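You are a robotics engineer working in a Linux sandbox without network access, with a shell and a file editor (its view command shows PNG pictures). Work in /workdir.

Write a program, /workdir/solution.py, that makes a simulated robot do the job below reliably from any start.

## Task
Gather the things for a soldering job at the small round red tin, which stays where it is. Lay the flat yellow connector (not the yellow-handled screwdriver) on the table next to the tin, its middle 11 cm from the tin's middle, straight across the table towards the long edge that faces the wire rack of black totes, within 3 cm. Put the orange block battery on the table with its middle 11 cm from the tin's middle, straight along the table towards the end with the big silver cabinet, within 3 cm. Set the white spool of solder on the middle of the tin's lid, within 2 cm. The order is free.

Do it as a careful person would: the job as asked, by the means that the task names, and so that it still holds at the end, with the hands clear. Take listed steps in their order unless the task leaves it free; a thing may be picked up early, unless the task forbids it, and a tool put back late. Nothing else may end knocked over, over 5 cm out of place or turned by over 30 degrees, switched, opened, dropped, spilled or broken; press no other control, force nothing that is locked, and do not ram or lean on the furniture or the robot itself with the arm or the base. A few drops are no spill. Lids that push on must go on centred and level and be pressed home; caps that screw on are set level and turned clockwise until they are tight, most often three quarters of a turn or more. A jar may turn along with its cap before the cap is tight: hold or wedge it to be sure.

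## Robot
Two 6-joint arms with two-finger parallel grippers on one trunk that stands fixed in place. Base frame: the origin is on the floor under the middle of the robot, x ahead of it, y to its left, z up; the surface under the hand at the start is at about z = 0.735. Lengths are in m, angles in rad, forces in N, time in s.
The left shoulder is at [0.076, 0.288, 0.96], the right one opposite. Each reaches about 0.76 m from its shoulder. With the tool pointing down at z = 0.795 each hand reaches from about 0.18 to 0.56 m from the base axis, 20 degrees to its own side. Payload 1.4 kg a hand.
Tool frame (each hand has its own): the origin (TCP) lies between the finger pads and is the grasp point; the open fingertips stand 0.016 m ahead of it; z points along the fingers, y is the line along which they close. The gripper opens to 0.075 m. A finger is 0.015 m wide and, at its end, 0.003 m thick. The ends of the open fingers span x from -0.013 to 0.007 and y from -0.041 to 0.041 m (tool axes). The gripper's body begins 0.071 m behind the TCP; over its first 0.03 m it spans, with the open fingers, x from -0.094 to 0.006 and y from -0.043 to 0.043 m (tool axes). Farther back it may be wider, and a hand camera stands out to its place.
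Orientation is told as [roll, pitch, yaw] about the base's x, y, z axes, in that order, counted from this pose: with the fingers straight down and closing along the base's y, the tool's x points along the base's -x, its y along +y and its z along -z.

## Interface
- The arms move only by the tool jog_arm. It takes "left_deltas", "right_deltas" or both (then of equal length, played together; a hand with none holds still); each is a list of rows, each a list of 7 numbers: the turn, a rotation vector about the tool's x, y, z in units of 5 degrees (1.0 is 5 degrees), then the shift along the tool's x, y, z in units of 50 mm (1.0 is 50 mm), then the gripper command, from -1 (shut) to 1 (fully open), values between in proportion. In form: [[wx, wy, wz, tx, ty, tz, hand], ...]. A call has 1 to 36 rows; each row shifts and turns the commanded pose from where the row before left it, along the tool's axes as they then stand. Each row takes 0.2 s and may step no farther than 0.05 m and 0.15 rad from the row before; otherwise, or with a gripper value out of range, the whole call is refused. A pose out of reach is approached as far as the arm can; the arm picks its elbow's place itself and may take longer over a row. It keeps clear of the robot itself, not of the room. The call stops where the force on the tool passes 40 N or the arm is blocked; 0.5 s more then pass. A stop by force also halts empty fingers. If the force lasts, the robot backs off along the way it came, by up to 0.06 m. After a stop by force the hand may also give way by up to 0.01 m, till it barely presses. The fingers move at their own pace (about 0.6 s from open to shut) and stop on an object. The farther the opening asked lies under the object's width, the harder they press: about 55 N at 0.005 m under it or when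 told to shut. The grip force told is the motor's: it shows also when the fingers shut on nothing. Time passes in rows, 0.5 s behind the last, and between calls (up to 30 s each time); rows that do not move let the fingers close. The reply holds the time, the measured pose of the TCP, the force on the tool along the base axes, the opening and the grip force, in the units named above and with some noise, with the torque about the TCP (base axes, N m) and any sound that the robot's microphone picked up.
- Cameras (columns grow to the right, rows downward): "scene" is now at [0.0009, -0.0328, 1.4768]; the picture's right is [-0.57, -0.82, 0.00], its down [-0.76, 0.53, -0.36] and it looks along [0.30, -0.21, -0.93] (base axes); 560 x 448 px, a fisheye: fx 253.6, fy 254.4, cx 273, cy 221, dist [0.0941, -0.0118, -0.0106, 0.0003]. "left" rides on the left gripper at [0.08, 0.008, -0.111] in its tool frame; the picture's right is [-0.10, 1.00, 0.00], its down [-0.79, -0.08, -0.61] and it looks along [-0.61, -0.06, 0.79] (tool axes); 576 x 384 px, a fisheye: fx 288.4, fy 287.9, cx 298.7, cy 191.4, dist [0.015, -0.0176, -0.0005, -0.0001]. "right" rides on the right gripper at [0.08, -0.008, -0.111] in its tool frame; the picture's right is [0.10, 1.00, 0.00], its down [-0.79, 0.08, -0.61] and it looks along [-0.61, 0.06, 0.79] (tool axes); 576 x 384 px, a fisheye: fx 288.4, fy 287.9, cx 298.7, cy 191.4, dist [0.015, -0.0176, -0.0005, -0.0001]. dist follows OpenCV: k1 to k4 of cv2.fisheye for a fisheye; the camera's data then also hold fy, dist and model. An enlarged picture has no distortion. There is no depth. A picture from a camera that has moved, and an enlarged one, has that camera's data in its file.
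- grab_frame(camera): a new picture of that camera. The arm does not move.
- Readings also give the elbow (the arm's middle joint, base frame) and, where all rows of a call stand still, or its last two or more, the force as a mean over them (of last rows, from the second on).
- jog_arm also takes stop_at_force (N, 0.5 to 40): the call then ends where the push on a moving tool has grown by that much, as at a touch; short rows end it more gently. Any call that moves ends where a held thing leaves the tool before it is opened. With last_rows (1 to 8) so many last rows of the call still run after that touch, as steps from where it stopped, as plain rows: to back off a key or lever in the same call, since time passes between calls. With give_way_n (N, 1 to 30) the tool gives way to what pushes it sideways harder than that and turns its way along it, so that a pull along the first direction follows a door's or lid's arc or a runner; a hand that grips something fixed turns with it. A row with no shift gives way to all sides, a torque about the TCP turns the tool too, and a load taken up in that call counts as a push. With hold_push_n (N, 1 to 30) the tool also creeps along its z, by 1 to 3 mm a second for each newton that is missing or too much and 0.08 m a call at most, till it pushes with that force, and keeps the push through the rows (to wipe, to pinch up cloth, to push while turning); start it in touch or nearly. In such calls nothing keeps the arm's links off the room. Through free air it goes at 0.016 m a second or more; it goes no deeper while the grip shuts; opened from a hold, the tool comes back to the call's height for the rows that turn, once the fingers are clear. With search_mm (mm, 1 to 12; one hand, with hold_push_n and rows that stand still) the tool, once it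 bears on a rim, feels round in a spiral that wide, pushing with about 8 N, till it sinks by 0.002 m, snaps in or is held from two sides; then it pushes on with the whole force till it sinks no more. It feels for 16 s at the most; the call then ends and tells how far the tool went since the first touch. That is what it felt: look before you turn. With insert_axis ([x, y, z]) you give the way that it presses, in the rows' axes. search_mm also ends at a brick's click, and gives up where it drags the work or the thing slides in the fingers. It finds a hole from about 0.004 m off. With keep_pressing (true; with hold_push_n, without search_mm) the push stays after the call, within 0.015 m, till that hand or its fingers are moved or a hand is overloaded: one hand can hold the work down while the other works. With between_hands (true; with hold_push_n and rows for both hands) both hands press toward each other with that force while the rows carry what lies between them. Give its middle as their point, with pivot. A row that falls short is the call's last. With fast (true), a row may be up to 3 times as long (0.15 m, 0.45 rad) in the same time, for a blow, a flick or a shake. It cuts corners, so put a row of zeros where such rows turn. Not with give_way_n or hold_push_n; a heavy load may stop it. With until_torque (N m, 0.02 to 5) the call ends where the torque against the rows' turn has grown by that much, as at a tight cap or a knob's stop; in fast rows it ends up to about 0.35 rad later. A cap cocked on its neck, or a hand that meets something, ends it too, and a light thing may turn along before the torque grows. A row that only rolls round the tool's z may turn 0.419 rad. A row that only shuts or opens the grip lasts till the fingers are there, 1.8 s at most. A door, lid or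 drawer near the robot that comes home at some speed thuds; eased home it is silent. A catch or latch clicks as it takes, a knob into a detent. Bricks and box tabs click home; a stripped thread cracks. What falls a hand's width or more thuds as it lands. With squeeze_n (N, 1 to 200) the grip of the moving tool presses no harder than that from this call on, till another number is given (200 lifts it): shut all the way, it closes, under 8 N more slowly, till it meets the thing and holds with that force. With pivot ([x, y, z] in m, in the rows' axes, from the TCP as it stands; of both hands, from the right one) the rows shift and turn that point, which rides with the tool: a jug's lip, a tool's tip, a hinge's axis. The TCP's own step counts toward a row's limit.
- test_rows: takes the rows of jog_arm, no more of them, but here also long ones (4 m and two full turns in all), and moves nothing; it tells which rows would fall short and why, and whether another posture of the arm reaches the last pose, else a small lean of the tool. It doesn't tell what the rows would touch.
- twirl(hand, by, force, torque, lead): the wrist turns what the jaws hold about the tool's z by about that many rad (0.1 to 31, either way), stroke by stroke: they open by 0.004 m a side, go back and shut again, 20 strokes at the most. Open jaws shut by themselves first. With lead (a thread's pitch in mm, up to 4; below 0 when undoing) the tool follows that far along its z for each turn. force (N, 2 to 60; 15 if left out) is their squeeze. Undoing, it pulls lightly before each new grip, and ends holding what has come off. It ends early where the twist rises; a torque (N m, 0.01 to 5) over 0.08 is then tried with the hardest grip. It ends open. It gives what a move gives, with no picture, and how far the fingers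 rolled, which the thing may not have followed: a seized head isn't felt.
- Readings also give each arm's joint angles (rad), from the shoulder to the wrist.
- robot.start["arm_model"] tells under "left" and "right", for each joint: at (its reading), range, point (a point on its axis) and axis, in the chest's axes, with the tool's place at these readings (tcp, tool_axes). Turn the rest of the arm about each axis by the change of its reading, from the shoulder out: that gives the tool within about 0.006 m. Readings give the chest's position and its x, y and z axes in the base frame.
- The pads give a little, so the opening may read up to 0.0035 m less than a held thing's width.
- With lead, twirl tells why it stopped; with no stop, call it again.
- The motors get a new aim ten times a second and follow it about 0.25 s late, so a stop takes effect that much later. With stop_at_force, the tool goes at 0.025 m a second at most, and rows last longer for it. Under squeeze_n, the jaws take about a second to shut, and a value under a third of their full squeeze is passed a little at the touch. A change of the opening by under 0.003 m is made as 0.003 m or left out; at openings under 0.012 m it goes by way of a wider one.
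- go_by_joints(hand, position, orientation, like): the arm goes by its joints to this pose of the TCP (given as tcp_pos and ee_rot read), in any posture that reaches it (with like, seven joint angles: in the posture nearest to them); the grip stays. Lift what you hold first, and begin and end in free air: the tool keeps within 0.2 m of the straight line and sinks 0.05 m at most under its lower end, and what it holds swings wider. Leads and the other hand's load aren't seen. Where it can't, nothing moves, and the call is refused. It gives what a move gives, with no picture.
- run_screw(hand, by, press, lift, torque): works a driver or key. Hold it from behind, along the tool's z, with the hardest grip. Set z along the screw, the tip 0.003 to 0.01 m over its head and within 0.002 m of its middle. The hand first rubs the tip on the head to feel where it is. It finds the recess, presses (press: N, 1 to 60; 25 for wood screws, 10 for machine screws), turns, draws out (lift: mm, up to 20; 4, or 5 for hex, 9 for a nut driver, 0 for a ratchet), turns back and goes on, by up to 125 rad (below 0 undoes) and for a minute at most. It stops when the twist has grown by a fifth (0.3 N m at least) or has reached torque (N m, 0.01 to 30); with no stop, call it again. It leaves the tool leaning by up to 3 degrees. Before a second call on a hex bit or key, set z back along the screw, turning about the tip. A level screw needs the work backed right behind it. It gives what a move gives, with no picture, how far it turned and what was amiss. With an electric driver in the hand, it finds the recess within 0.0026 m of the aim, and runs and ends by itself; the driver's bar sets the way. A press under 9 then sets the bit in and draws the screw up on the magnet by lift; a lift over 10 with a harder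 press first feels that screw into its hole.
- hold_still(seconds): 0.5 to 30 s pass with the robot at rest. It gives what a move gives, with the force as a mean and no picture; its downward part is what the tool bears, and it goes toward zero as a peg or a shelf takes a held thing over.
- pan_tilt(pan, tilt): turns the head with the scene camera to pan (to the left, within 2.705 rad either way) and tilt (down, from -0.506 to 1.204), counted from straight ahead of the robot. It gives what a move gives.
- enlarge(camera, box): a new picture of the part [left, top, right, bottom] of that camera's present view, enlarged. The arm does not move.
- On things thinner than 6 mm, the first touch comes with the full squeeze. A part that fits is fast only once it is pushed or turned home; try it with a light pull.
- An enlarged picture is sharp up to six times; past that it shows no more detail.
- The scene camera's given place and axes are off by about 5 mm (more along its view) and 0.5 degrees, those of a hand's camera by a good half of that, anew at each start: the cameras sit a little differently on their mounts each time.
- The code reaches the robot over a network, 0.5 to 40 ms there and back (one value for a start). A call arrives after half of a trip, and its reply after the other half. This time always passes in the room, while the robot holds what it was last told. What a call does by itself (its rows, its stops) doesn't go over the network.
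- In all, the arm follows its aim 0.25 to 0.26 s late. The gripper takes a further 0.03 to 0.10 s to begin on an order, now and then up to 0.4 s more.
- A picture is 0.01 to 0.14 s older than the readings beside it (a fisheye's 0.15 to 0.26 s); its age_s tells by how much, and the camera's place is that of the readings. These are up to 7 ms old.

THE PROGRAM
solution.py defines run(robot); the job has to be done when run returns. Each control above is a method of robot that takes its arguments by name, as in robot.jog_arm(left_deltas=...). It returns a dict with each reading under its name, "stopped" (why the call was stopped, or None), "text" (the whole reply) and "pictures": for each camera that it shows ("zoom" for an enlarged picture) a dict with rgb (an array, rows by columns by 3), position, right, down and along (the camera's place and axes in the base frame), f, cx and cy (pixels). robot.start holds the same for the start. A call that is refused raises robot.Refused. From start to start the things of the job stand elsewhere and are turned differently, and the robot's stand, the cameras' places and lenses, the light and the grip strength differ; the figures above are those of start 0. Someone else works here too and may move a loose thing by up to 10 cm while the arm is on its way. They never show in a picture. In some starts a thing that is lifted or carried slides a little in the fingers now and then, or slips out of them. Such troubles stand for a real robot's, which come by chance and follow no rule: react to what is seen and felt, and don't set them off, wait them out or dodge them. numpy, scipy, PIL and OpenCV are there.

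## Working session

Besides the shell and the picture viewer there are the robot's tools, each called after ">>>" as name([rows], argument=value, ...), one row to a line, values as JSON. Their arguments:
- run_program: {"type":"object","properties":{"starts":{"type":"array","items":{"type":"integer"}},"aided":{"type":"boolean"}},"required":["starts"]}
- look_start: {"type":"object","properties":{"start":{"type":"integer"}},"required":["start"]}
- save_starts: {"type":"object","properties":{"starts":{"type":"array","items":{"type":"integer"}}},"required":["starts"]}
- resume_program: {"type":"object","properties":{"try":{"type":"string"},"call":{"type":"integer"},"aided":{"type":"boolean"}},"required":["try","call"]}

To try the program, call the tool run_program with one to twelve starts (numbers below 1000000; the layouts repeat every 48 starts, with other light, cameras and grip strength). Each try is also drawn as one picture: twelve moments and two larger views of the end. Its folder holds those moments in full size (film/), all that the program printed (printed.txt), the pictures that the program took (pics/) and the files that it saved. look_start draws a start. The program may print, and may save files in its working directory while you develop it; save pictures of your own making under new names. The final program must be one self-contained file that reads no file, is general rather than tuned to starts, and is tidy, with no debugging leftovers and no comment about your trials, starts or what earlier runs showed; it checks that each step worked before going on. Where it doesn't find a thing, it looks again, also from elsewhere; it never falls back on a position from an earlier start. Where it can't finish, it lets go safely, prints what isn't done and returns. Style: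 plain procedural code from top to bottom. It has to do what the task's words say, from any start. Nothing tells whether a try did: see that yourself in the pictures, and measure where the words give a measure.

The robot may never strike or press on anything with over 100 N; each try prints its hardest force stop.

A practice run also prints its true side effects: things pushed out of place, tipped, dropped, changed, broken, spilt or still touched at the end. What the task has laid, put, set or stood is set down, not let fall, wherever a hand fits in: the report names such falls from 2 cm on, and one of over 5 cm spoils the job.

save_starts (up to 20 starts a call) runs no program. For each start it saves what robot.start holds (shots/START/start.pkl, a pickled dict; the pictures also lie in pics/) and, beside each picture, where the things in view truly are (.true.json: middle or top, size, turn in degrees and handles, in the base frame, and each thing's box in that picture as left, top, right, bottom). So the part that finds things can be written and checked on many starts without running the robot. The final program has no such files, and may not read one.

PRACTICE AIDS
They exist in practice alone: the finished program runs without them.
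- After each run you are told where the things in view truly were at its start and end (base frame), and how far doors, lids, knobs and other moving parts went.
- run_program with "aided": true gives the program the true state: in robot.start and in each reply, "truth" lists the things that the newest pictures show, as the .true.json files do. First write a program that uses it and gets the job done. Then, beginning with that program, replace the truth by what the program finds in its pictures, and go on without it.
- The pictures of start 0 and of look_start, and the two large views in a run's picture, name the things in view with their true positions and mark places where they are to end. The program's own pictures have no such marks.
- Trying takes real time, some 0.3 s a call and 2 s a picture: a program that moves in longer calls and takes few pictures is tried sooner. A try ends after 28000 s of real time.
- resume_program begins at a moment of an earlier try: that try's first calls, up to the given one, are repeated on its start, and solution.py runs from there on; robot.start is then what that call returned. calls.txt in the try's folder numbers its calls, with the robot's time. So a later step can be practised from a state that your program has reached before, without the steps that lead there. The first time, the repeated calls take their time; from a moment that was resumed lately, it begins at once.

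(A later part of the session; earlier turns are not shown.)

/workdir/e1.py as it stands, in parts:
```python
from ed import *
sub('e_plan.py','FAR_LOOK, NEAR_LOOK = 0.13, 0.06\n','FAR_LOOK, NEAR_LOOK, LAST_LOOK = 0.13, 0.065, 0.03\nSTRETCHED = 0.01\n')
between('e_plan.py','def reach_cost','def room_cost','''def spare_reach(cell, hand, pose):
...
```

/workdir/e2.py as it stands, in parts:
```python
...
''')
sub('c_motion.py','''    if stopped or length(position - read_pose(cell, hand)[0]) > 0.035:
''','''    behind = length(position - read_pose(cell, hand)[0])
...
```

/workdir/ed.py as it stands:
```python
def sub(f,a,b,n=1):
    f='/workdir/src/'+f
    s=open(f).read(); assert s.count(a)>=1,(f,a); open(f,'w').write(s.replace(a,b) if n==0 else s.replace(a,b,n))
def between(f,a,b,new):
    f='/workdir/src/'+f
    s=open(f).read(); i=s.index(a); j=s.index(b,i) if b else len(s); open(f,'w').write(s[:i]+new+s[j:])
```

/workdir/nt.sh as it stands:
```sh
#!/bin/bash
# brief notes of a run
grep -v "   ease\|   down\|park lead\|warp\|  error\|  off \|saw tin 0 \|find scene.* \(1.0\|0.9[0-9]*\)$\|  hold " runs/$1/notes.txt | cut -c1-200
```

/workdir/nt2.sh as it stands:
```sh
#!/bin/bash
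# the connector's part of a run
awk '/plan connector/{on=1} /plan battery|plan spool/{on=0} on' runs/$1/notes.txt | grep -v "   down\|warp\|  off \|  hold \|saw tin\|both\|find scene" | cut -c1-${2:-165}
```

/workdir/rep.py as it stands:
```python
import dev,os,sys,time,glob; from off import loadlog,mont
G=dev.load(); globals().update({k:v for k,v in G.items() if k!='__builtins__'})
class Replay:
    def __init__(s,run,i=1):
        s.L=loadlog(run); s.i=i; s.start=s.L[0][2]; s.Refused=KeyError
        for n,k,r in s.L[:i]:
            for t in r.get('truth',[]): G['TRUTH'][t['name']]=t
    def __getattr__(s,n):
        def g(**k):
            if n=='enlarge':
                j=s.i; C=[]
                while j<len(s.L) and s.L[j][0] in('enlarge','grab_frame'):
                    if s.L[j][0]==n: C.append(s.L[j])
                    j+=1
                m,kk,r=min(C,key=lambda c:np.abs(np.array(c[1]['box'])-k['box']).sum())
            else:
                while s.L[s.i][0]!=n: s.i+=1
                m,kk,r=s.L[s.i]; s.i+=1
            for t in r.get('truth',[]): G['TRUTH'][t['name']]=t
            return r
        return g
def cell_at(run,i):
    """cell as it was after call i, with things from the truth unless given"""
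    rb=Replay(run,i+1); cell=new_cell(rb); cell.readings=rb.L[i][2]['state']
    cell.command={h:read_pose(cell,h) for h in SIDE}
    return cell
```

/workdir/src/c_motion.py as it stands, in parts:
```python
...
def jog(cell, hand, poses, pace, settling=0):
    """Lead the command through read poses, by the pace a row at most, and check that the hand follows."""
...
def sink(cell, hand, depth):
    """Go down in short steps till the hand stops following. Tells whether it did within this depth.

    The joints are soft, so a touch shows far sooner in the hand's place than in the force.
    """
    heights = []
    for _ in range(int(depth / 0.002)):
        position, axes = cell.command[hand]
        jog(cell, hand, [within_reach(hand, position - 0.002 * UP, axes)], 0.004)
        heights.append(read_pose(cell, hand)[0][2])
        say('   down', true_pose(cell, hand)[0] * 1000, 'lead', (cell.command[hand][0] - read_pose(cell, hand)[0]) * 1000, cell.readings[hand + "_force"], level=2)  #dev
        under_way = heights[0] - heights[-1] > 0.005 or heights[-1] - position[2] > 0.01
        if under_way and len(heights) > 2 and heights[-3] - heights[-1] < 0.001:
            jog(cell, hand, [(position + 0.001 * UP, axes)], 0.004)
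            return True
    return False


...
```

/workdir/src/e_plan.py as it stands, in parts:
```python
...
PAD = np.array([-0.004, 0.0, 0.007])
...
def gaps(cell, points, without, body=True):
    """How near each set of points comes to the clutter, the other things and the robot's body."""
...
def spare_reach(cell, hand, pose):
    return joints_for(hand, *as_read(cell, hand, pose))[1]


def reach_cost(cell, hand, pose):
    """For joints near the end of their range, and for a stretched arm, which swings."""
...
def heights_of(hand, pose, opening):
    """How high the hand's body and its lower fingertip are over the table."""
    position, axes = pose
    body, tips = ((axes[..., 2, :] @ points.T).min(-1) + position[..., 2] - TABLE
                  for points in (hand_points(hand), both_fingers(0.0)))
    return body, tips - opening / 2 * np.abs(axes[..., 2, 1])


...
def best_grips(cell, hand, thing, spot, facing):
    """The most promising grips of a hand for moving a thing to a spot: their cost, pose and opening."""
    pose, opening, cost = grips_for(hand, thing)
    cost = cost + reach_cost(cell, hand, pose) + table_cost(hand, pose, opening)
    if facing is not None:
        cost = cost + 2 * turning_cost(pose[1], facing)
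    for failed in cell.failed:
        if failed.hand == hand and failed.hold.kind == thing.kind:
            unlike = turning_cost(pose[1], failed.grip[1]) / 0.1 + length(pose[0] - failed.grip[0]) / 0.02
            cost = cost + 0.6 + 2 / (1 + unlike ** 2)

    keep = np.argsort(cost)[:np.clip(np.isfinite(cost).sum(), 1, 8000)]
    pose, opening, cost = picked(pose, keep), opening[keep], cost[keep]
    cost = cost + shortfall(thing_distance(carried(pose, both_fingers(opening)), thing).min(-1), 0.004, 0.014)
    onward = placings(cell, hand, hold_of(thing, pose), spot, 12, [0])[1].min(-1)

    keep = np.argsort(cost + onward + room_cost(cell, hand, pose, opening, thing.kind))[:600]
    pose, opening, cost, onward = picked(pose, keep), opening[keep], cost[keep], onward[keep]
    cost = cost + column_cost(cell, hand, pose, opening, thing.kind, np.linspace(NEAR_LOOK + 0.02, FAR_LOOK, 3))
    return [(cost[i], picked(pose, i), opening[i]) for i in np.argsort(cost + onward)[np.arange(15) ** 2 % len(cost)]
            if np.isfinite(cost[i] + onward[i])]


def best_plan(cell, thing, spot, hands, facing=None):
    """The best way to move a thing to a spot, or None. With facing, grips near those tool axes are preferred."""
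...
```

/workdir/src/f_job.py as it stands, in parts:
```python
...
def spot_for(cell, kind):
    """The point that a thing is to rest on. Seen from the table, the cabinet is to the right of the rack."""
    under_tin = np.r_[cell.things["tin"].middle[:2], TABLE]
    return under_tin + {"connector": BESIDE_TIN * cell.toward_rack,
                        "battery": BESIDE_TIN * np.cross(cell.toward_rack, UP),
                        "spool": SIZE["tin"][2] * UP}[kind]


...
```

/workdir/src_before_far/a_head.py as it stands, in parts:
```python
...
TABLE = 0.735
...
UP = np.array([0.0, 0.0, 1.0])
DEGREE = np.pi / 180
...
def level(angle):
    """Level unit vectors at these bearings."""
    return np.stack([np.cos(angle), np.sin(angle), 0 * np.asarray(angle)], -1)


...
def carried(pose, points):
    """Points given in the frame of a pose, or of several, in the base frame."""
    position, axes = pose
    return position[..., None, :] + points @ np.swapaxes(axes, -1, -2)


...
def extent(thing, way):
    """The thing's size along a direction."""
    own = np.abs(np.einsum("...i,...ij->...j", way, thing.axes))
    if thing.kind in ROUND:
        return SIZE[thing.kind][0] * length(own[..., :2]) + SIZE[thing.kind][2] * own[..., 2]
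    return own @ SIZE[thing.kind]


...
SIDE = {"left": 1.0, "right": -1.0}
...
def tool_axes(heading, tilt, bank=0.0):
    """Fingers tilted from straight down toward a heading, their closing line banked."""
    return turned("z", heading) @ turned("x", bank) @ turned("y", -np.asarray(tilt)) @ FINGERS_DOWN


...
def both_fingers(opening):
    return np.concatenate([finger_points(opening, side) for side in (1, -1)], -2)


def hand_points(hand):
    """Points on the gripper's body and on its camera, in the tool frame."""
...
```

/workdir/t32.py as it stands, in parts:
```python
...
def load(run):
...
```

```bash
cd /workdir; python - <<'EOF'
from ed import *
sub('c_motion.py','''        if under_way and len(heights) > 2 and heights[-3] - heights[-1] < 0.001:
            jog(cell, hand, [(position + 0.001 * UP, axes)], 0.004)
''','''        if under_way and len(heights) > 5 and heights[-6] - heights[-1] < 0.003:
            jog(cell, hand, [(position + 0.005 * UP, axes)], 0.004)
''')
sub('c_motion.py','''    """Go down in short steps till the hand stops following. Tells whether it did within this depth.

    The joints are soft, so a touch shows far sooner in the hand's place than in the force.
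    """''','''    """Go down in short steps till the hand stops following. Tells whether it did within this depth.

    The joints are soft, so a touch shows far sooner in the hand's place than in the force.
    Friction alone can hold the hand for a step or two.
    """''')
EOF
./nt2.sh 046_start150 175 | grep -v "   sink" | head -120
```

```text
[42] plan connector right cost 7.9 (place 0.8) [707.5 -56.2 755.8] head 4 tilt 51 bank 14 pad [0.  0.  8.5] open 54 gaps [ 9.7 15.5 11.6] spare 9 -> [ 521.4 -102.7  758.9] hea
[121] plan connector right cost 7.8 (place 0.8) [707.6 -55.9 755.8] head 4 tilt 51 bank 14 pad [0.  0.  8.5] open 54 gaps [ 9.8 17.4 11.6] spare 9 -> [ 521.1 -103.   758.9] he
[124]   saw connector (0.65, 'colour', array([-2.9,  4.6, 17.3,  3. , -3.7,  0.7,  0.6, -0.9,  0.8]))
[124]   saw connector (0.53, 'colour', array([-6.1,  7.4, 14.4,  1.9, -5.1,  0.7,  1.3, -1. ,  1.5]))
[124]   error [-2.9  4.6 17.3] [ 3.  -3.7  0.7]
[124] plan connector right cost 13.5 (place 1.1) [693.6 -58.2 756.9] head 5 tilt 51 bank 14 pad [-13.9  -4.5   9.6] open 63 gaps [ 4.5 11.6 12.7] spare 7 -> [ 520.4 -120.8  76
[127]   saw connector (0.62, 'colour', array([-2.8, -0.1, -0.9, -0.1, -0.7, -0.1,  0.6,  0.3,  0.2]))
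[127]   saw connector (0.67, 'colour', array([-2.3, -0.8, -0.5,  0.1, -0.5, -0. ,  0.5,  0.2,  0. ]))
[127]   error [-5.2  3.8 16.8] [ 3.1 -4.2  0.6]
[127]    ease [-84.7 -23.5  50.9] [-4.5 17.4  0.1] lead [-1.5 -2.5 -6.9] [-2.6 -1.2 -0.3] spoo [ 214. -178.  750.] 102.0 conn [713. -55. 746.] -104.0
[128]    ease [-2.7 -0.7 -4.5] [-0.3  0.9  0.1] lead [ 0.8 -2.1 -0.5] [-1.5 -0.2  0.3] spoo [ 214. -178.  750.] 102.0 conn [713. -55. 746.] -104.0
[129]    ease [-0.8 -0.2 -3.1] [-0.3  0.7  0. ] lead [ 1.6 -1.8  2.7] [ 2.1  0.6 -0.7] spoo [ 214. -178.  750.] 102.0 conn [713. -55. 746.] -104.0
[131]   saw connector (0.47, 'colour', array([-10.7,  -1.6,   4.3,   0.3,   0.7,   0. ,   2.2,   0.9,   0. ]))
[131]   saw connector (0.49, 'colour', array([-12.4,  -2.5,   4.6,   0.4,   0.5,   0.1,   2.6,   0.5,  -0.4]))
[131]   error [-17.5   1.3  21.5] [ 3.5 -3.7  0.6]
[131] plan connector right cost 22.8 (place 1.4) [696.6 -57.1 760.2] head 4 tilt 57 bank 14 pad [-13.9  -4.5  13.8] open 63 gaps [ 2.7 12.   0. ] spare 5 -> [ 520.2 -120.6  76
[132]    ease [-24.5  -7.2  32.7] [-0.3  6.8  2. ] lead [ 2.7 -1.1  3.1] [-1.2 -1.2  0.4] spoo [ 214. -178.  750.] 102.0 conn [713. -55. 746.] -104.0
[133]    ease [ 2.6 -2.4  5.1] [-0.1 -0.1 -0.4] lead [ 0.   1.2 -2. ] [-0.4 -0.2  0.7] spoo [ 214. -178.  750.] 102.0 conn [713. -55. 746.] -104.0
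[134]    ease [ 0.8 -1.6  2.5] [ 0.1 -0.3 -0.1] lead [-0.8  2.8 -4.5] [-11.3  -5.1   2.6] spoo [ 214. -178.  750.] 102.0 conn [713. -55. 746.] -104.0
[136]   saw connector
[136]   unseen connector hidden
[136]    ease [ 0.8 -1.5 20.5] [ 0.1 -0.3 -0.1] lead [-0.8  2.7 -4.5] [-11.   -4.7   2.5] spoo [ 214. -178.  750.] 102.0 conn [713. -55. 746.] -104.0
[137]    ease [1.  1.4 5.1] [ 0.2 -0.6 -0. ] lead [-2.   1.2 -9.7] [-1.2 -1.8  2. ] spoo [ 214. -178.  750.] 102.0 conn [713. -55. 746.] -104.0
[138]    ease [-2.5 -0.3 -9.9] [-0.2  0.3  0.1] lead [0.4 1.4 0.2] [-7.7 -2.7  0.3] spoo [ 214. -178.  750.] 102.0 conn [713. -55. 746.] -104.0
[139]    ease [ -1.8  -0.2 -10.3] [-0.3  0.7  0.1] lead [1.3 1.5 7.2] [ 8.2  2.9 -2.6] spoo [ 214. -178.  750.] 102.0 conn [713. -55. 746.] -104.0
[140]    ease [-2.5 -0.9 -7.5] [-0.4  0.9  0. ] lead [ 3.1  2.3 10.8] [-0.9 -0.9 -0.4] spoo [ 214. -178.  750.] 102.0 conn [713. -55. 746.] -104.0
[141]    ease [1.3 0.6 4.9] [ 0.1 -0.4  0.1] lead [1.2 1.5 4.2] [-2.5 -0.9  0.7] spoo [ 214. -178.  750.] 102.0 conn [713. -55. 746.] -104.0
[142]   lowered [3.  1.5 4.7] height 0.0 spare 5.181364806231881 [-2.3 -1.   1.1]
[143]   grip 0.0 43.0
[143] SETBACK the connector is not in the fingers
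[165] plan connector right cost 10.0 (place 0.9) [699.1 -52.3 756.9] head 6 tilt 50 bank 14 pad [-8.3 -3.7  9.5] open 61 gaps [ 9.7 19.4 16.3] spare 11 -> [ 512.4 -104.9  760.
[168]   saw connector (0.8, 'colour', array([-4.9,  5.2, 18.7,  2.5, -3.8,  0.5,  1. , -0.5,  0.3]))
[168]   saw connector (0.57, 'colour', array([-6.4,  5.3, 17.5,  2. , -4.5,  1. ,  1.3, -1.1,  1.2]))
[168]   error [-4.9  5.2 18.7] [ 2.5 -3.8  0.5]
[168] plan connector right cost 16.4 (place 1.0) [695.5 -53.3 756.9] head 7 tilt 52 bank 14 pad [-12.4  -5.5   9.8] open 65 gaps [ 4.7 16.7  9.1] spare 6 -> [ 519.4 -119.3  76
[171]   saw connector (0.62, 'colour', array([-2.7, -1.1,  0.7,  0.2, -0.1, -0. ,  0.6,  0.2, -0.2]))
[171]   saw connector (0.67, 'colour', array([-2.9, -1.5,  0.5,  0.4, -0.2, -0.1,  0.6,  0.2, -0.2]))
[171]   error [-7.9  3.7 19.3] [ 2.9 -4.   0.4]
[171]    ease [-85.5 -26.   49. ] [-5.2 18.3  0.6] lead [-0.8 -2.1 -5.4] [-3.7 -0.1  1.3] spoo [ 214. -178.  750.] 102.0 conn [713. -50. 746.] -108.0
[172]    ease [-1.9 -0.1 -3.6] [ 0.1  0.7 -0.1] lead [ 0.8 -2.3 -1.4] [-5.6 -2.7  0.2] spoo [ 214. -178.  750.] 102.0 conn [713. -50. 746.] -108.0
[174]   saw connector (0.51, 'colour', array([-7.5, -0.4,  2.1,  0.5,  0.3, -0.4,  1.6,  0.2,  2.4]))
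[174]   saw connector (0.57, 'colour', array([-9.8,  0. ,  3.3,  0.4,  0.5, -0.5,  2. ,  0.3,  2.9]))
[174]   error [-17.6   3.8  22.6] [ 3.3 -3.5 -0.1]
[174] plan connector right cost 24.7 (place 1.4) [697.  -51.5 759.7] head 3 tilt 56 bank 21 pad [-13.9  -4.5  13.1] open 63 gaps [ 3.3 17.8  1.7] spare 6 -> [ 520.6 -120.7  76
[175]    ease [-21.2  -5.4  31.9] [-6.6  3.5  3.3] lead [ 1.6 -1.4 -1.4] [-9.3 -3.2  0.6] spoo [ 214. -178.  750.] 102.0 conn [713. -50. 746.] -108.0
[176]    ease [0.5 1.  1.8] [-1.   0.4  0.2] lead [ 0.9 -2.6 -3.3] [4.7 2.9 0.4] spoo [ 214. -178.  750.] 102.0 conn [713. -50. 746.] -108.0
[178]   saw connector
[178]   unseen connector hidden
[178]    ease [ 0.5  1.  19.7] [-1.   0.4  0.2] lead [ 0.9 -2.6 -3.2] [4.4 1.6 0.7] spoo [ 214. -178.  750.] 102.0 conn [713. -50. 746.] -108.0
[179]    ease [-2.8 -1.9 -5. ] [ 0.   0.4 -0.2] lead [ 3.2 -0.9  1.9] [-2.  -0.6 -0.8] spoo [ 214. -178.  750.] 102.0 conn [713. -50. 746.] -108.0
[180]    ease [4.  0.9 4.8] [ 0.6 -1.1 -0.1] lead [-0.8 -1.8 -2.8] [-3.8 -1.4  0. ] spoo [ 214. -178.  750.] 102.0 conn [713. -50. 746.] -108.0
[181]    ease [-0.  -0.6  0.1] [ 0.1  0.3 -0. ] lead [-0.5 -1.2 -2.5] [0.7 0.5 0.9] spoo [ 214. -178.  750.] 102.0 conn [713. -50. 746.] -108.0
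[182]   lowered [ 0.6 -0.5 -3.8] height 3.2959746043559335e-14 spare 5.817290382319484 [4.3 1.7 0.6]
[183]   grip 0.0 43.2
[183] SETBACK the connector is not in the fingers
[205] plan connector right cost 15.0 (place 1.1) [706.3 -40.8 756.2] head 2 tilt 51 bank 14 pad [-4.1 -1.8  9. ] open 58 gaps [ 8.5  9.9 12. ] spare 5 -> [ 523.3 -111.   759.7
[208]   saw connector (0.93, 'colour', array([-7.9,  6.8, 18.3,  2.8, -4.5,  0.5,  1.9, -0.4,  0.6]))
[208]   error [-7.9  6.8 18.3] [ 2.8 -4.5  0.5]
[208] plan connector right cost 27.6 (place 1.3) [699.1 -41.4 760.2] head 2 tilt 57 bank 14 pad [-12.4  -5.5  13.8] open 65 gaps [2.1 4.5 0. ] spare 7 -> [ 519.4 -119.   764.3
[211]   saw connector (1.0, 'colour', array([-1. , -2.3,  0. ,  0.7, -0.1, -0.3,  0.2,  1.1, -0.3]))
[211]   error [-8.8  4.5 18.3] [ 3.5 -4.6  0.1]
[211]    ease [-88.1 -23.6  46.1] [-3.  20.1  0.3] lead [-0.5  0.5 -7.3] [-3.2 -0.4  1.1] spoo [ 214. -178.  750.] 102.0 conn [716. -41. 746.] -112.0
[212]    ease [0.  2.5 6.2] [ 0.6  0.4 -0.1] lead [ -1.3  -2.2 -11.2] [3.8 1.7 1.8] spoo [ 214. -178.  750.] 102.0 conn [716. -41. 746.] -112.0
[213]    ease [-1.6 -0.4  0.7] [-0.2 -0.3 -0. ] lead [  0.   -1.7 -11.4] [-12.1  -4.8   3.6] spoo [ 214. -178.  750.] 102.0 conn [716. -41. 746.] -112.0
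[215]   saw connector (0.98, 'colour', array([-9.4, -0.3,  3.4,  0.2, -0.5,  0.1,  1.9,  0.9, -0.1]))
[215]   error [-18.2   4.2  21.7] [ 3.8 -5.1  0.2]
[215] plan connector None
[215] SETBACK there is no room to grip the connector
[237] plan connector right cost 16.5 (place 1.5) [710.8 -40.6 758.2] head 2 tilt 57 bank 7 pad [ 0.   0.  11.7] open 54 gaps [ 8.2  9.9 -0. ] spare 9 -> [ 525.2 -106.6  761.4]
[240]   saw connector (0.93, 'colour', array([-8.9,  7.5, 17.8,  2.9, -4.5,  0.5,  1.8, -0.7,  0.6]))
[240]   error [-8.9  7.5 17.8] [ 2.9 -4.5  0.5]
[240] plan connector right cost 30.4 (place 1.2) [699.1 -42.1 758.3] head 2 tilt 54 bank 21 pad [-12.4  -5.5  11.5] open 54 gaps [2.6 4.1 4.4] spare 5 -> [ 519.9 -119.1  762.2
[243]   saw connector (1.0, 'colour', array([-0.5, -2.8,  1.1,  0.4, -0.2, -0.4,  0.1,  0.6, -0.6]))
[243]   error [-9.4  4.7 18.8] [ 3.3 -4.7  0.1]
[243]    ease [-83.9 -28.7  48.4] [-5.4 18.7  0.5] lead [-1.9 -1.5 -7.1] [-4.2 -1.5  0.1] spoo [ 214. -178.  750.] 102.0 conn [716. -41. 746.] -112.0
[244]    ease [-3.9 -0.6 -5.1] [ 0.2  1.7 -0.1] lead [ 1.7 -1.3  0.1] [-2.1 -0.3  0.7] spoo [ 214. -178.  750.] 102.0 conn [716. -41. 746.] -112.0
[245]    ease [-0.5 -0.4 -3. ] [ 0.3 -0.2 -0. ] lead [ 1.6 -1.   2.4] [-10.   -3.8   0. ] spoo [ 214. -178.  750.] 102.0 conn [716. -41. 746.] -112.0
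[247]   saw connector (0.76, 'colour', array([-12.6,  -3.2,   4.3,   0.4,  -0.5,   0. ,   2.6,   0.7,  -0.6]))
[247]   saw connector (0.86, 'colour', array([-13. ,  -3.4,   4.9,   0.3,  -0.3,   0.1,   3. ,   0.7,  -1. ]))
[247]   error [-22.4   1.3  23.7] [ 3.6 -5.   0.2]
[247] plan connector None
[247] SETBACK there is no room to grip the connector
[269] plan connector right cost 17.6 (place 1.0) [701.7 -41.1 756.7] head 2 tilt 51 bank 14 pad [-8.3 -3.7  9.4] open 61 gaps [ 7.7  7.7 12.5] spare 9 -> [ 521.4 -115.2  760.4
[345] plan connector right cost 17.6 (place 1.5) [710.7 -40.6 758.2] head 2 tilt 57 bank 7 pad [ 0.   0.  11.7] open 54 gaps [ 8.2 10.   0. ] spare 9 -> [ 524.9 -106.9  761.4]
[348]   saw connector (0.93, 'colour', array([-9.8,  6.2, 17.6,  3.1, -4.5,  1. ,  2. , -0.8,  1. ]))
[348]   error [-9.8  6.2 17.6] [ 3.1 -4.5  1. ]
[348] plan connector right cost 33.5 (place 1.3) [703.6 -42.2 759.4] head 3 tilt 55 bank 21 pad [-8.3 -3.7 12.8] open 61 gaps [3.5 8.8 1.4] spare 3 -> [ 521.5 -115.2  763. ] h
[351]   saw connector (1.0, 'colour', array([ 0. , -3. ,  0.9,  0.3, -0.2, -0.4, -0.2,  0.6, -0.6]))
[351]   error [-9.8  3.3 18.5] [ 3.4 -4.6  0.6]
[351]    ease [-85.5 -29.4  43.4] [-5.9 19.5  0.2] lead [-0.5 -0.7 -3.6] [-2.7 -0.1  0.1] spoo [410. -98. 810.] 98.0 conn [716. -41. 746.] -112.0
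[352]    ease [-0.5  1.2  1.4] [ 0.6  0.8 -0.2] lead [-0.2 -2.2 -5.6] [5.1 1.7 1.6] spoo [410. -98. 810.] 98.0 conn [716. -41. 746.] -112.0
[354]   saw connector (0.95, 'colour', array([-12. ,  -2.8,   3.9,   0.8,  -0.7,   0. ,   2.4,   0.3,  -0.2]))
[354]   error [-21.8   0.4  22.4] [ 4.2 -5.4  0.6]
[354] plan connector None
[354] SETBACK there is no room to grip the connector
[375] plan connector left cost 18.4 (place 0.9) [690.9 -28.8 758.2] head -22 tilt 57 bank -7 pad [-22.2  -0.   11.7] open 43 gaps [9.3 6.8 0. ] spare 2 -> [513.6 -74.8 762.8] 
[379]   saw connector (0.99, 'colour', array([ 8.6,  0.3, -7.5,  3.3,  1.6,  0.6, -1.8,  1.4,  1.2]))
[379]   error [ 8.6  0.3 -7.5] [3.3 1.6 0.6]
[379] plan connector left cost 10.4 (place 0.8) [689.1 -27.9 755.6] head -21 tilt 53 bank -14 pad [-22.2  -0.    8.5] open 54 gaps [13.8  7.9  7.8] spare 9 -> [513.9 -74.4 760
[379]    ease [-75.2  41.9  42.2] [17.  13.  -1.2] lead [-0.9  1.5 -7.4] [-3.1  1.5 -0.2] spoo [410. -98. 810.] 98.0 conn [716. -41. 746.] -112.0
[380]    ease [-1.3  0.7  2.4] [0.3 0.2 0.2] lead [ 0.1  1.  -7.4] [-6.6  3.7  0.8] spoo [410. -98. 810.] 98.0 conn [716. -41. 746.] -112.0
[382]   saw connector (1.0, 'colour', array([ 1.1, -1.8, -4.2,  0.3, -0.3,  0.1, -0.1,  0.6, -0.8]))
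[382]   error [  9.7  -1.5 -11.7] [3.6 1.3 0.7]
[383]    ease [ 0.1 -2.  33.8] [ 0.5 -0.3  1.2] lead [-0.8  1.2 -8.1] [-0.4  0.4  1.2] spoo [410. -98. 810.] 98.0 conn [716. -41. 746.] -112.0
[384]    ease [-1.1 -0.   3.2] [-0.1  0.5  0.3] lead [-0.1  1.4 -8.2] [-6.3  2.8  1.6] spoo [410. -98. 810.] 98.0 conn [716. -41. 746.] -112.0
[386]   saw connector (0.97, 'colour', array([ 1.6, -0.3,  0.4,  0.1,  0.6,  0. , -0.4,  0.1, -0.1]))
[386]   error [ 11.3  -1.8 -11.3] [3.7 2.  0.7]
[386]    ease [ 0.9 -0.4 21.6] [-0.   1.2  0.4] lead [-0.1  1.4 -8.1] [-6.8  2.   3.3] spoo [410. -98. 810.] 98.0 conn [716. -41. 746.] -112.0
[387]    ease [ 1.1 -0.7  4.9] [-0.1  0.  -0.1] lead [-1.5  2.3 -9.9] [-1.3  0.9  2.2] spoo [410. -98. 810.] 98.0 conn [716. -41. 746.] -112.0
[388]    ease [-2.   0.9 -5.8] [ 0.1  0.4 -0. ] lead [ 0.5  1.5 -4. ] [-0.3 -0.2  0.1] spoo [410. -98. 810.] 98.0 conn [716. -41. 746.] -112.0
[389]    ease [-1.7  0.5 -4.7] [ 0.   0.3 -0.1] lead [2.3 1.  0.7] [-7.   3.4 -0.2] spoo [410. -98. 810.] 98.0 conn [716. -41. 746.] -112.0
[390]   lowered [ 2.2 -1.2  1.5] height -7.806255641895632e-15 spare 14.315226217454068 [-2.1  0.2  2.7]
[391]   grip 0.0254 55.3
[394]   held at [715.9 -36.9 761.6] yaw -20  err [3.9 1.1] trueyaw -111.0 dz 2.6 tilt 15 truetilt 16 0.71
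[394]   placing 0.85 [517.8 -70.4 757. ] head -72 tilt 49 bank 1
[397]   error [ 13.9   0.2 -12.7] [3.3 0.2 0.7]
[399]   held at [531.6 -97.2 826.2] yaw -71  err [8.6 0.8] trueyaw -161.0 dz 1.2 tilt 5 truetilt 7 0.82
[399]   placing 0.46 [516.5 -68.  757.5] head -70 tilt 49 bank 2
[399]    ease [ 4.5  3.3 38.1] [ 0.9 -0.1 -1.5] lead [-0.6 -3.7  9.8] [ 5.  -2.7 -0.9] spoo [410. -98. 810.] 98.0 conn [523. -98. 825.] -161.0
[400]    ease [ 1.3 -2.  16.3] [-0.8 -1.1 -1.1] lead [-1.6 -2.  -6.5] [0.7 0.6 2.1] spoo [410. -98. 810.] 98.0 conn [ 521. -103.  806.] -160.0
```

```bash
cd /workdir; python - <<'EOF'
from ed import *
sub('e_plan.py','cost = cost + 0.6 + 2 / (1 + unlike ** 2)','cost = cost + 1 + 2 / (1 + unlike ** 2)')
EOF
python build.py dev; cat t32.py t30.py; ls runs/035_start132; ./nt.sh 035_start132 | head -20; grep -h "truly, at the start" runs/035_start132/*.txt | head -2 | cut -c1-900
```

```text
1759 lines
from rep import *
import sys,pickle,os
G['show']=G['show_heights']=lambda *a:None
def load(run):
    if os.path.exists(f'runs/{run}/cell.pkl'):
        return SimpleNamespace(**pickle.load(open(f'runs/{run}/cell.pkl','rb')))
    v,keep=pickle.load(open(f'runs/{run}/pair.pkl','rb')); cell=SimpleNamespace(**v); top,other,feet=keep['top'],keep['other'],keep['feet']
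    heights=G['clutter_heights'](cell,feet,top,other)
    solid = (np.arange(0, TALLEST + 0.05, VOXEL) < heights[..., None] + VOXEL / 2) & (heights[..., None] > 0)
    cell.clutter = SimpleNamespace(corner=feet[0, 0], tops=(feet + heights[..., None] * UP)[heights > 0], distance=ndimage.distance_transform_edt(~solid, VOXEL).astype(np.float32))
    pickle.dump(vars(cell),open(f'runs/{run}/cell.pkl','wb'))
    return cell
if __name__=='__main__':
  for run in sys.argv[1:]:
    cell=load(run)
    for err in ([0,0,0],[-.012,0,0],[-.008,0,-.008],[.008,0,0]):
        cell.error={h:(np.array(err,float),np.eye(3)) for h in SIDE}
        t=time.time(); best_plan(cell,cell.things['connector'],spot_for(cell,'connector'),SIDE); print(run[-3:],err,G['NOTES'][-1][19:160].split('->')[0],'%.0fs'%(time.time()-t))
import glob,re,sys,numpy as np
for d in sorted(glob.glob('runs/0[23]*')):
    try: L=open(d+'/notes.txt').read().splitlines()
    except: continue
    kind=None; out=[]; holds=[]
    for l in L:
        m=re.search(r'saw (spool|battery|connector)',l)
        if m: kind=m.group(1)
        m=re.search(r'grip (0\.\d+)',l)
        if m: out.append(f'\n   {kind[:4]} w{float(m.group(1))*1000:.1f}')
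        m=re.search(r'hold (-?[\d.]+) \[(.*)\]',l)
        if m: holds.append((float(m.group(1)),np.array(m.group(2).split(),float)))
        if 'held at' in l:
            if holds:
                s,v=max(holds,key=lambda h:h[0])
                big=np.abs(v[[0,2]]).max()>5 or abs(v[4])>12
                out.append(f' ({s:.1f}: {v[0]:.0f} {v[2]:.0f} r{v[4]:.0f}){"*" if big and s>.4 else ""}')
            holds=[]
        if 'STOP' in l and 'left the tool' in l: out.append(' SLIP')
    print(d[5:],''.join(out).replace('\n  ',' |'))
calls.txt
cell.pkl
dbg_01_edge.jpg
dbg_02_bare.jpg
dbg_03_heights.jpg
film
film.png
fits.jpg
log.pkl
notes.txt
pics
printed.txt
sights.pkl
solution.py
[20] rack 0.0 [np.int64(0), np.int64(9998)]
[45]   saw spool (0.99, 'colour', array([  8.5,  -7.5, -11.1,   1.2,  -0.3,  -0.1,  -1.7,   2.1,   0.5]))
[46]   saw tin (0.99, 'colour', array([ 10.3, -11.6,  -8.8,   1. ,   0.1,   0.2,   0. ,   0. ,   0. ]))
[46]   both 0.98 [ 10.2 -11.9  -8.9   1.2   0.3   0.8   1.4  -1.1   1. ]
[50]   saw spool (0.87, 'colour', array([ 0.3, -3.3, -1.2, -0.3, -0.1, -0.3, -0. ,  0.8, -0.3]))
[51]   saw tin (0.99, 'colour', array([ 0.8, -3.8, -0.1, -0.5, -0. ,  0.2,  0. ,  0. ,  0. ]))
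[51]   both 0.88 [ 1.3 -3.9 -0.2 -0.4  0.4  0.2  1.5  0.4 -0.5]
```

```bash
cd /workdir; cat > t44.py <<'EOF'
from t32 import *
cell=load('035_start132')
print({k:(t.middle*1000).round() for k,t in cell.things.items()}, cell.toward_rack)
cell.failed=[]
for err in ([0,0,0],[-.012,0,0],[.008,0,0]):
    cell.error={h:(np.array(err,float),np.eye(3)) for h in SIDE}
    for part in (1,.5):
        th=cell.things['spool']; spot=spot_for(cell,'spool')
        if part<1: spot=np.r_[(th.middle+part*(spot-th.middle))[:2],TABLE]
        best_plan(cell,th,spot,SIDE); print(err,part,G['NOTES'][-1][:200])
EOF
python t44.py; python - <<'EOF'
import json,glob
for s in range(48):
    f=glob.glob(f'/workdir/shots/{s}/**/*scene*.true.json',recursive=True)
    if not f: continue
    j=json.load(open(f[0]))
    th=j if isinstance(j,list) else j.get('things',j)
    d={t['name']:t for t in th}
    o=[]
    for n in ('solder spool','block battery','thermocouple connector'):
        t=d.get(n)
        if t:
            c=t.get('centre') or t.get('middle'); import math
            o.append(f"{n[:6]} {min(math.hypot(c[0]-.06,c[1]-.3*sd) for sd in (1,-1)):.3f}")
    print(s,o)
EOF
```

```text
{'tin': array([648., -15., 764.]), 'spool': array([736., -11., 750.]), 'battery': array([ 601., -193.,  759.]), 'connector': array([321., -88., 746.])} [-1. -0. -0.]
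[0, 0, 0] 1 [0] plan spool None
[0, 0, 0] 0.5 [0] plan spool None
[-0.012, 0, 0] 1 [0] plan spool None
[-0.012, 0, 0] 0.5 [0] plan spool None
[0.008, 0, 0] 1 [0] plan spool None
[0.008, 0, 0] 0.5 [0] plan spool None
0 ['solder 0.323', 'block  0.481', 'thermo 0.717']
1 ['solder 0.342', 'block  0.386', 'thermo 0.732']
2 ['solder 0.266', 'block  0.411', 'thermo 0.671']
3 ['solder 0.311', 'block  0.384', 'thermo 0.702']
4 ['solder 0.301', 'block  0.402', 'thermo 0.710']
5 ['solder 0.324', 'block  0.192', 'thermo 0.526']
6 ['solder 0.196', 'block  0.385', 'thermo 0.697']
7 ['solder 0.326', 'block  0.175', 'thermo 0.517']
8 ['solder 0.439', 'block  0.309', 'thermo 0.552']
9 ['solder 0.405', 'block  0.239', 'thermo 0.533']
10 ['solder 0.297', 'block  0.360', 'thermo 0.714']
11 ['solder 0.276', 'block  0.204', 'thermo 0.538']
12 ['solder 0.313', 'block  0.535', 'thermo 0.719']
13 ['solder 0.437', 'block  0.436', 'thermo 0.667']
14 ['solder 0.243', 'block  0.341', 'thermo 0.709']
15 ['solder 0.348', 'block  0.418', 'thermo 0.712']
16 ['solder 0.447', 'block  0.178', 'thermo 0.541']
17 ['solder 0.228', 'block  0.518', 'thermo 0.726']
18 ['solder 0.284', 'block  0.447', 'thermo 0.722']
19 ['solder 0.242', 'block  0.313', 'thermo 0.563']
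20 ['solder 0.147', 'block  0.382', 'thermo 0.710']
21 ['solder 0.300', 'block  0.493', 'thermo 0.734']
22 ['solder 0.188', 'block  0.476']
23 ['solder 0.423', 'block  0.276', 'thermo 0.584']
24 ['solder 0.312', 'block  0.193', 'thermo 0.353']
25 ['solder 0.439', 'block  0.176', 'thermo 0.517']
26 ['solder 0.483', 'block  0.366', 'thermo 0.605']
27 ['solder 0.324', 'block  0.492', 'thermo 0.697']
28 ['solder 0.239', 'block  0.500', 'thermo 0.702']
29 ['solder 0.313', 'block  0.457', 'thermo 0.730']
30 ['solder 0.289', 'block  0.156', 'thermo 0.570']
31 ['solder 0.306', 'block  0.208', 'thermo 0.510']
32 ['solder 0.277', 'block  0.544', 'thermo 0.712']
33 ['solder 0.579', 'block  0.601', 'thermo 0.317']
34 ['solder 0.437', 'block  0.218', 'thermo 0.541']
35 ['solder 0.215', 'block  0.380', 'thermo 0.732']
36 ['solder 0.729', 'block  0.547', 'thermo 0.340']
37 ['solder 0.292', 'block  0.250', 'thermo 0.512']
38 ['solder 0.176', 'block  0.255', 'thermo 0.537']
39 ['solder 0.295', 'block  0.333', 'thermo 0.556']
40 ['solder 0.267', 'block  0.465']
41 ['solder 0.442', 'block  0.361', 'thermo 0.557']
42 ['solder 0.298', 'block  0.386', 'thermo 0.701']
43 ['solder 0.332', 'block  0.442', 'thermo 0.667']
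44 ['solder 0.340', 'block  0.212', 'thermo 0.479']
46 ['solder 0.251', 'block  0.498', 'thermo 0.699']
47 ['solder 0.253', 'block  0.495', 'thermo 0.728']
```

```bash
cd /workdir; cat > t45.py <<'EOF'
from t32 import *
cell=load('035_start132'); cell.failed=[]
cell.error={h:(np.zeros(3),np.eye(3)) for h in SIDE}
th=cell.things['spool']
for hand in SIDE:
  for slide in (0,-.005,-.01):
    head,bank,tilt,rise=(v.ravel() for v in np.meshgrid(np.arange(-60,61,3.),np.arange(-21,22,7.),np.arange(36,66,1.5),[-2,1,4,8,11]))
    axes=tool_axes(head*DEGREE,tilt*DEGREE,bank*DEGREE)
    pos=th.middle+slide*level(head*DEGREE)+rise[:,None]/1000*UP-axes@PAD
    op=np.full(len(pos),.075)
    pos[:,2]-=np.minimum(*heights_of(hand,(pos,axes),op)).clip(max=0)
    pose=(pos,axes)
    spare=spare_reach(cell,hand,pose); rc=reach_cost(cell,hand,pose)
    bite = th.middle[2] + extent(th, UP) / 2 - TABLE - heights_of(hand, pose, -.058)[1]
    gb=gaps(cell,carried(pose,hand_points(hand)),['spool']); gf=gaps(cell,carried(pose,both_fingers(op)),['spool'])
    ok=np.isfinite(rc)&(bite>.006)
    g=np.minimum(gb,gf)
    print(hand,slide,ok.sum())
    for i in np.where(ok)[0][np.argsort(-(np.minimum(g,.015)+np.minimum(spare,.01))[ok])][:4]:
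        print('   head',head[i],'bank',bank[i],'tilt',tilt[i],'z %.0f'%(pos[i,2]*1000),'spare %.1f'%(spare[i]*1000),'gaps %.1f %.1f'%(gb[i]*1000,gf[i]*1000),'bite %.0f'%(bite[i]*1000), 'rc %.1f'%rc[i])
EOF
python t45.py
```

```text
left 0 0
left -0.005 0
left -0.01 0
right 0 0
right -0.005 55
   head 24.0 bank 0.0 tilt 61.5 z 768 spare 2.9 gaps -4.0 -3.2 bite 10 rc 4.7
   head 24.0 bank 0.0 tilt 61.5 z 768 spare 2.9 gaps -4.0 -3.2 bite 10 rc 4.7
   head 24.0 bank 0.0 tilt 61.5 z 768 spare 2.9 gaps -4.0 -3.2 bite 10 rc 4.7
   head 24.0 bank 0.0 tilt 61.5 z 768 spare 2.9 gaps -4.0 -3.2 bite 10 rc 4.7
right -0.01 351
   head 24.0 bank 0.0 tilt 61.5 z 768 spare 7.9 gaps -4.0 -3.2 bite 10 rc 1.0
   head 24.0 bank 0.0 tilt 61.5 z 768 spare 7.9 gaps -4.0 -3.2 bite 10 rc 1.0
   head 24.0 bank 0.0 tilt 61.5 z 768 spare 7.9 gaps -4.0 -3.2 bite 10 rc 1.0
   head 24.0 bank 0.0 tilt 61.5 z 768 spare 7.9 gaps -4.0 -3.2 bite 10 rc 1.0
```

```bash
cd /workdir; cat x_drag2.py; ls runs | tail -32 | tr '\n' ' '; for r in runs/039* runs/04[0-3]*; do echo $r; grep -h "drag" $r/notes.txt | head -8 | cut -c1-170; done; python - <<'EOF'
import json,glob
f=glob.glob('/workdir/shots/36/**/*scene*.true.json',recursive=True)
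j=json.load(open(f[0])); th=j if isinstance(j,list) else j.get('things',j)
for t in th: print(t['name'],t.get('centre'),t.get('size'))
EOF
```

```text
def tr(kind):
    t = TRUTH.get(NAME[kind]); return np.array(t['centre']) * 1000, t['yaw']

def gather(cell):
    survey(cell, SIZE); map_clutter(cell)
    kind, hand = 'connector', 'left'
    first = True
    for tilt, roll, opening, push, sign in [(0, 0, 0, .008, 1), (30, 0, 0, .008, -1), (45, 0, 0, .008, 1), (45, 0, 0.008, .008, -1), (45, 90, 0, .008, 1), (45, 0, 0, .02, -1), (45, 20, 0, .008, 1)]:
        thing = cell.things[kind]
        way = thing.axes[:, 0] * np.sign(thing.axes[0, 0])
        axes = tool_axes(bearing_of(way), tilt * DEGREE) @ turned('z', roll * DEGREE)
        top = thing.middle + (extent(thing, UP) / 2 + 0.003) * UP - sign * 0.006 * way
        hold = hold_of(thing, (top - axes @ [0, 0, 0.016], axes))
        station = lambda back: backed(cell, hand, pose_on(cell.things[kind], hold), back)
        set_opening(cell, hand, WIDEST)
        if first:
            travel(cell, hand, way_in(cell, hand, station(FAR_LOOK))); first = False
        else:
            travel(cell, hand, [joints_at(cell, hand, station(FAR_LOOK))], 0.02)
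        correct_hand(cell, hand, [kind, 'tin'], 1)
        ease(cell, hand, station(NEAR_LOOK), 0.004)
        correct_hand(cell, hand, [kind, 'tin'], 0.5)
        set_opening(cell, hand, opening)
        ease(cell, hand, raised(cell, hand, station(0), 0.015), 0.004)
        sink(cell, hand, 0.05)
        p, R = cell.command[hand]
        jog(cell, hand, [(p - push * UP, R)], 0.004, 2)
        a, c = true_pose(cell, hand)[0], tr(kind)[0]
        p, R = cell.command[hand]
        jog(cell, hand, [(p + sign * 0.022 * way, R)], 0.003, 2)
        print(tilt, roll, opening, push, 'hand', (true_pose(cell, hand)[0] - a) * 1000, 'thing', tr(kind)[0] - c, tr(kind)[1], 'z', a[2] * 1000, cell.readings[hand + '_force'])
        cell.things[kind] = shifted(cell.things[kind], np.r_[(tr(kind)[0] - c)[:2] / 1000, 0])
        lift(cell, hand, 0.08)
    park(cell, hand)
037_start117 037_start143 037_start172 038_start124 038_start150 038_start165 038_start191 039_start150 040_start150 041_start150 042_start191 043_start191 044_start117 044_start143 044_start150 044_start191 045_start196 045_start200 045_start201 045_start202 045_start203 045_start204 045_start206 045_start207 045_start208 045_start209 045_start220 045_start225 046_start150 046_start191 046_start204 046_start206 runs/039_start150
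runs/040_start150
runs/041_start150
runs/042_start191
runs/043_start191
thermocouple connector [0.312, -0.072, 0.746] [0.026, 0.083, 0.022]
work table None [2.1, 0.45]
block battery [0.593, -0.176, 0.759] [0.026, 0.017, 0.048]
solder spool [0.727, 0.005, 0.75] [0.058, 0.058, 0.031]
flux tin lid [0.64, 0.0, 0.788] [0.055, 0.054, 0.012]
usb plug [0.392, -0.211, 0.738] [0.034, 0.014, 0.007]
power adapter [0.445, -0.152, 0.749] [0.078, 0.042, 0.028]
screwdriver [0.411, 0.302, 0.747] [0.175, 0.029, 0.025]
stepper motor [0.42, -0.045, 0.764] [0.035, 0.035, 0.058]
motor connector [0.525, 0.214, 0.745] [0.062, 0.052, 0.02]
data plug [0.524, -0.335, 0.739] [0.014, 0.038, 0.008]
flux tin [0.64, 0.0, 0.763] [0.05, 0.05, 0.056]
carton lid [0.426, 0.452, 0.77] None
small carton [0.412, 0.452, 0.753] [0.15, 0.13, 0.036]
usb cable [0.59, -0.425, 0.737] None
rubber grommet [0.671, -0.375, 0.738] [0.022, 0.022, 0.006]
```

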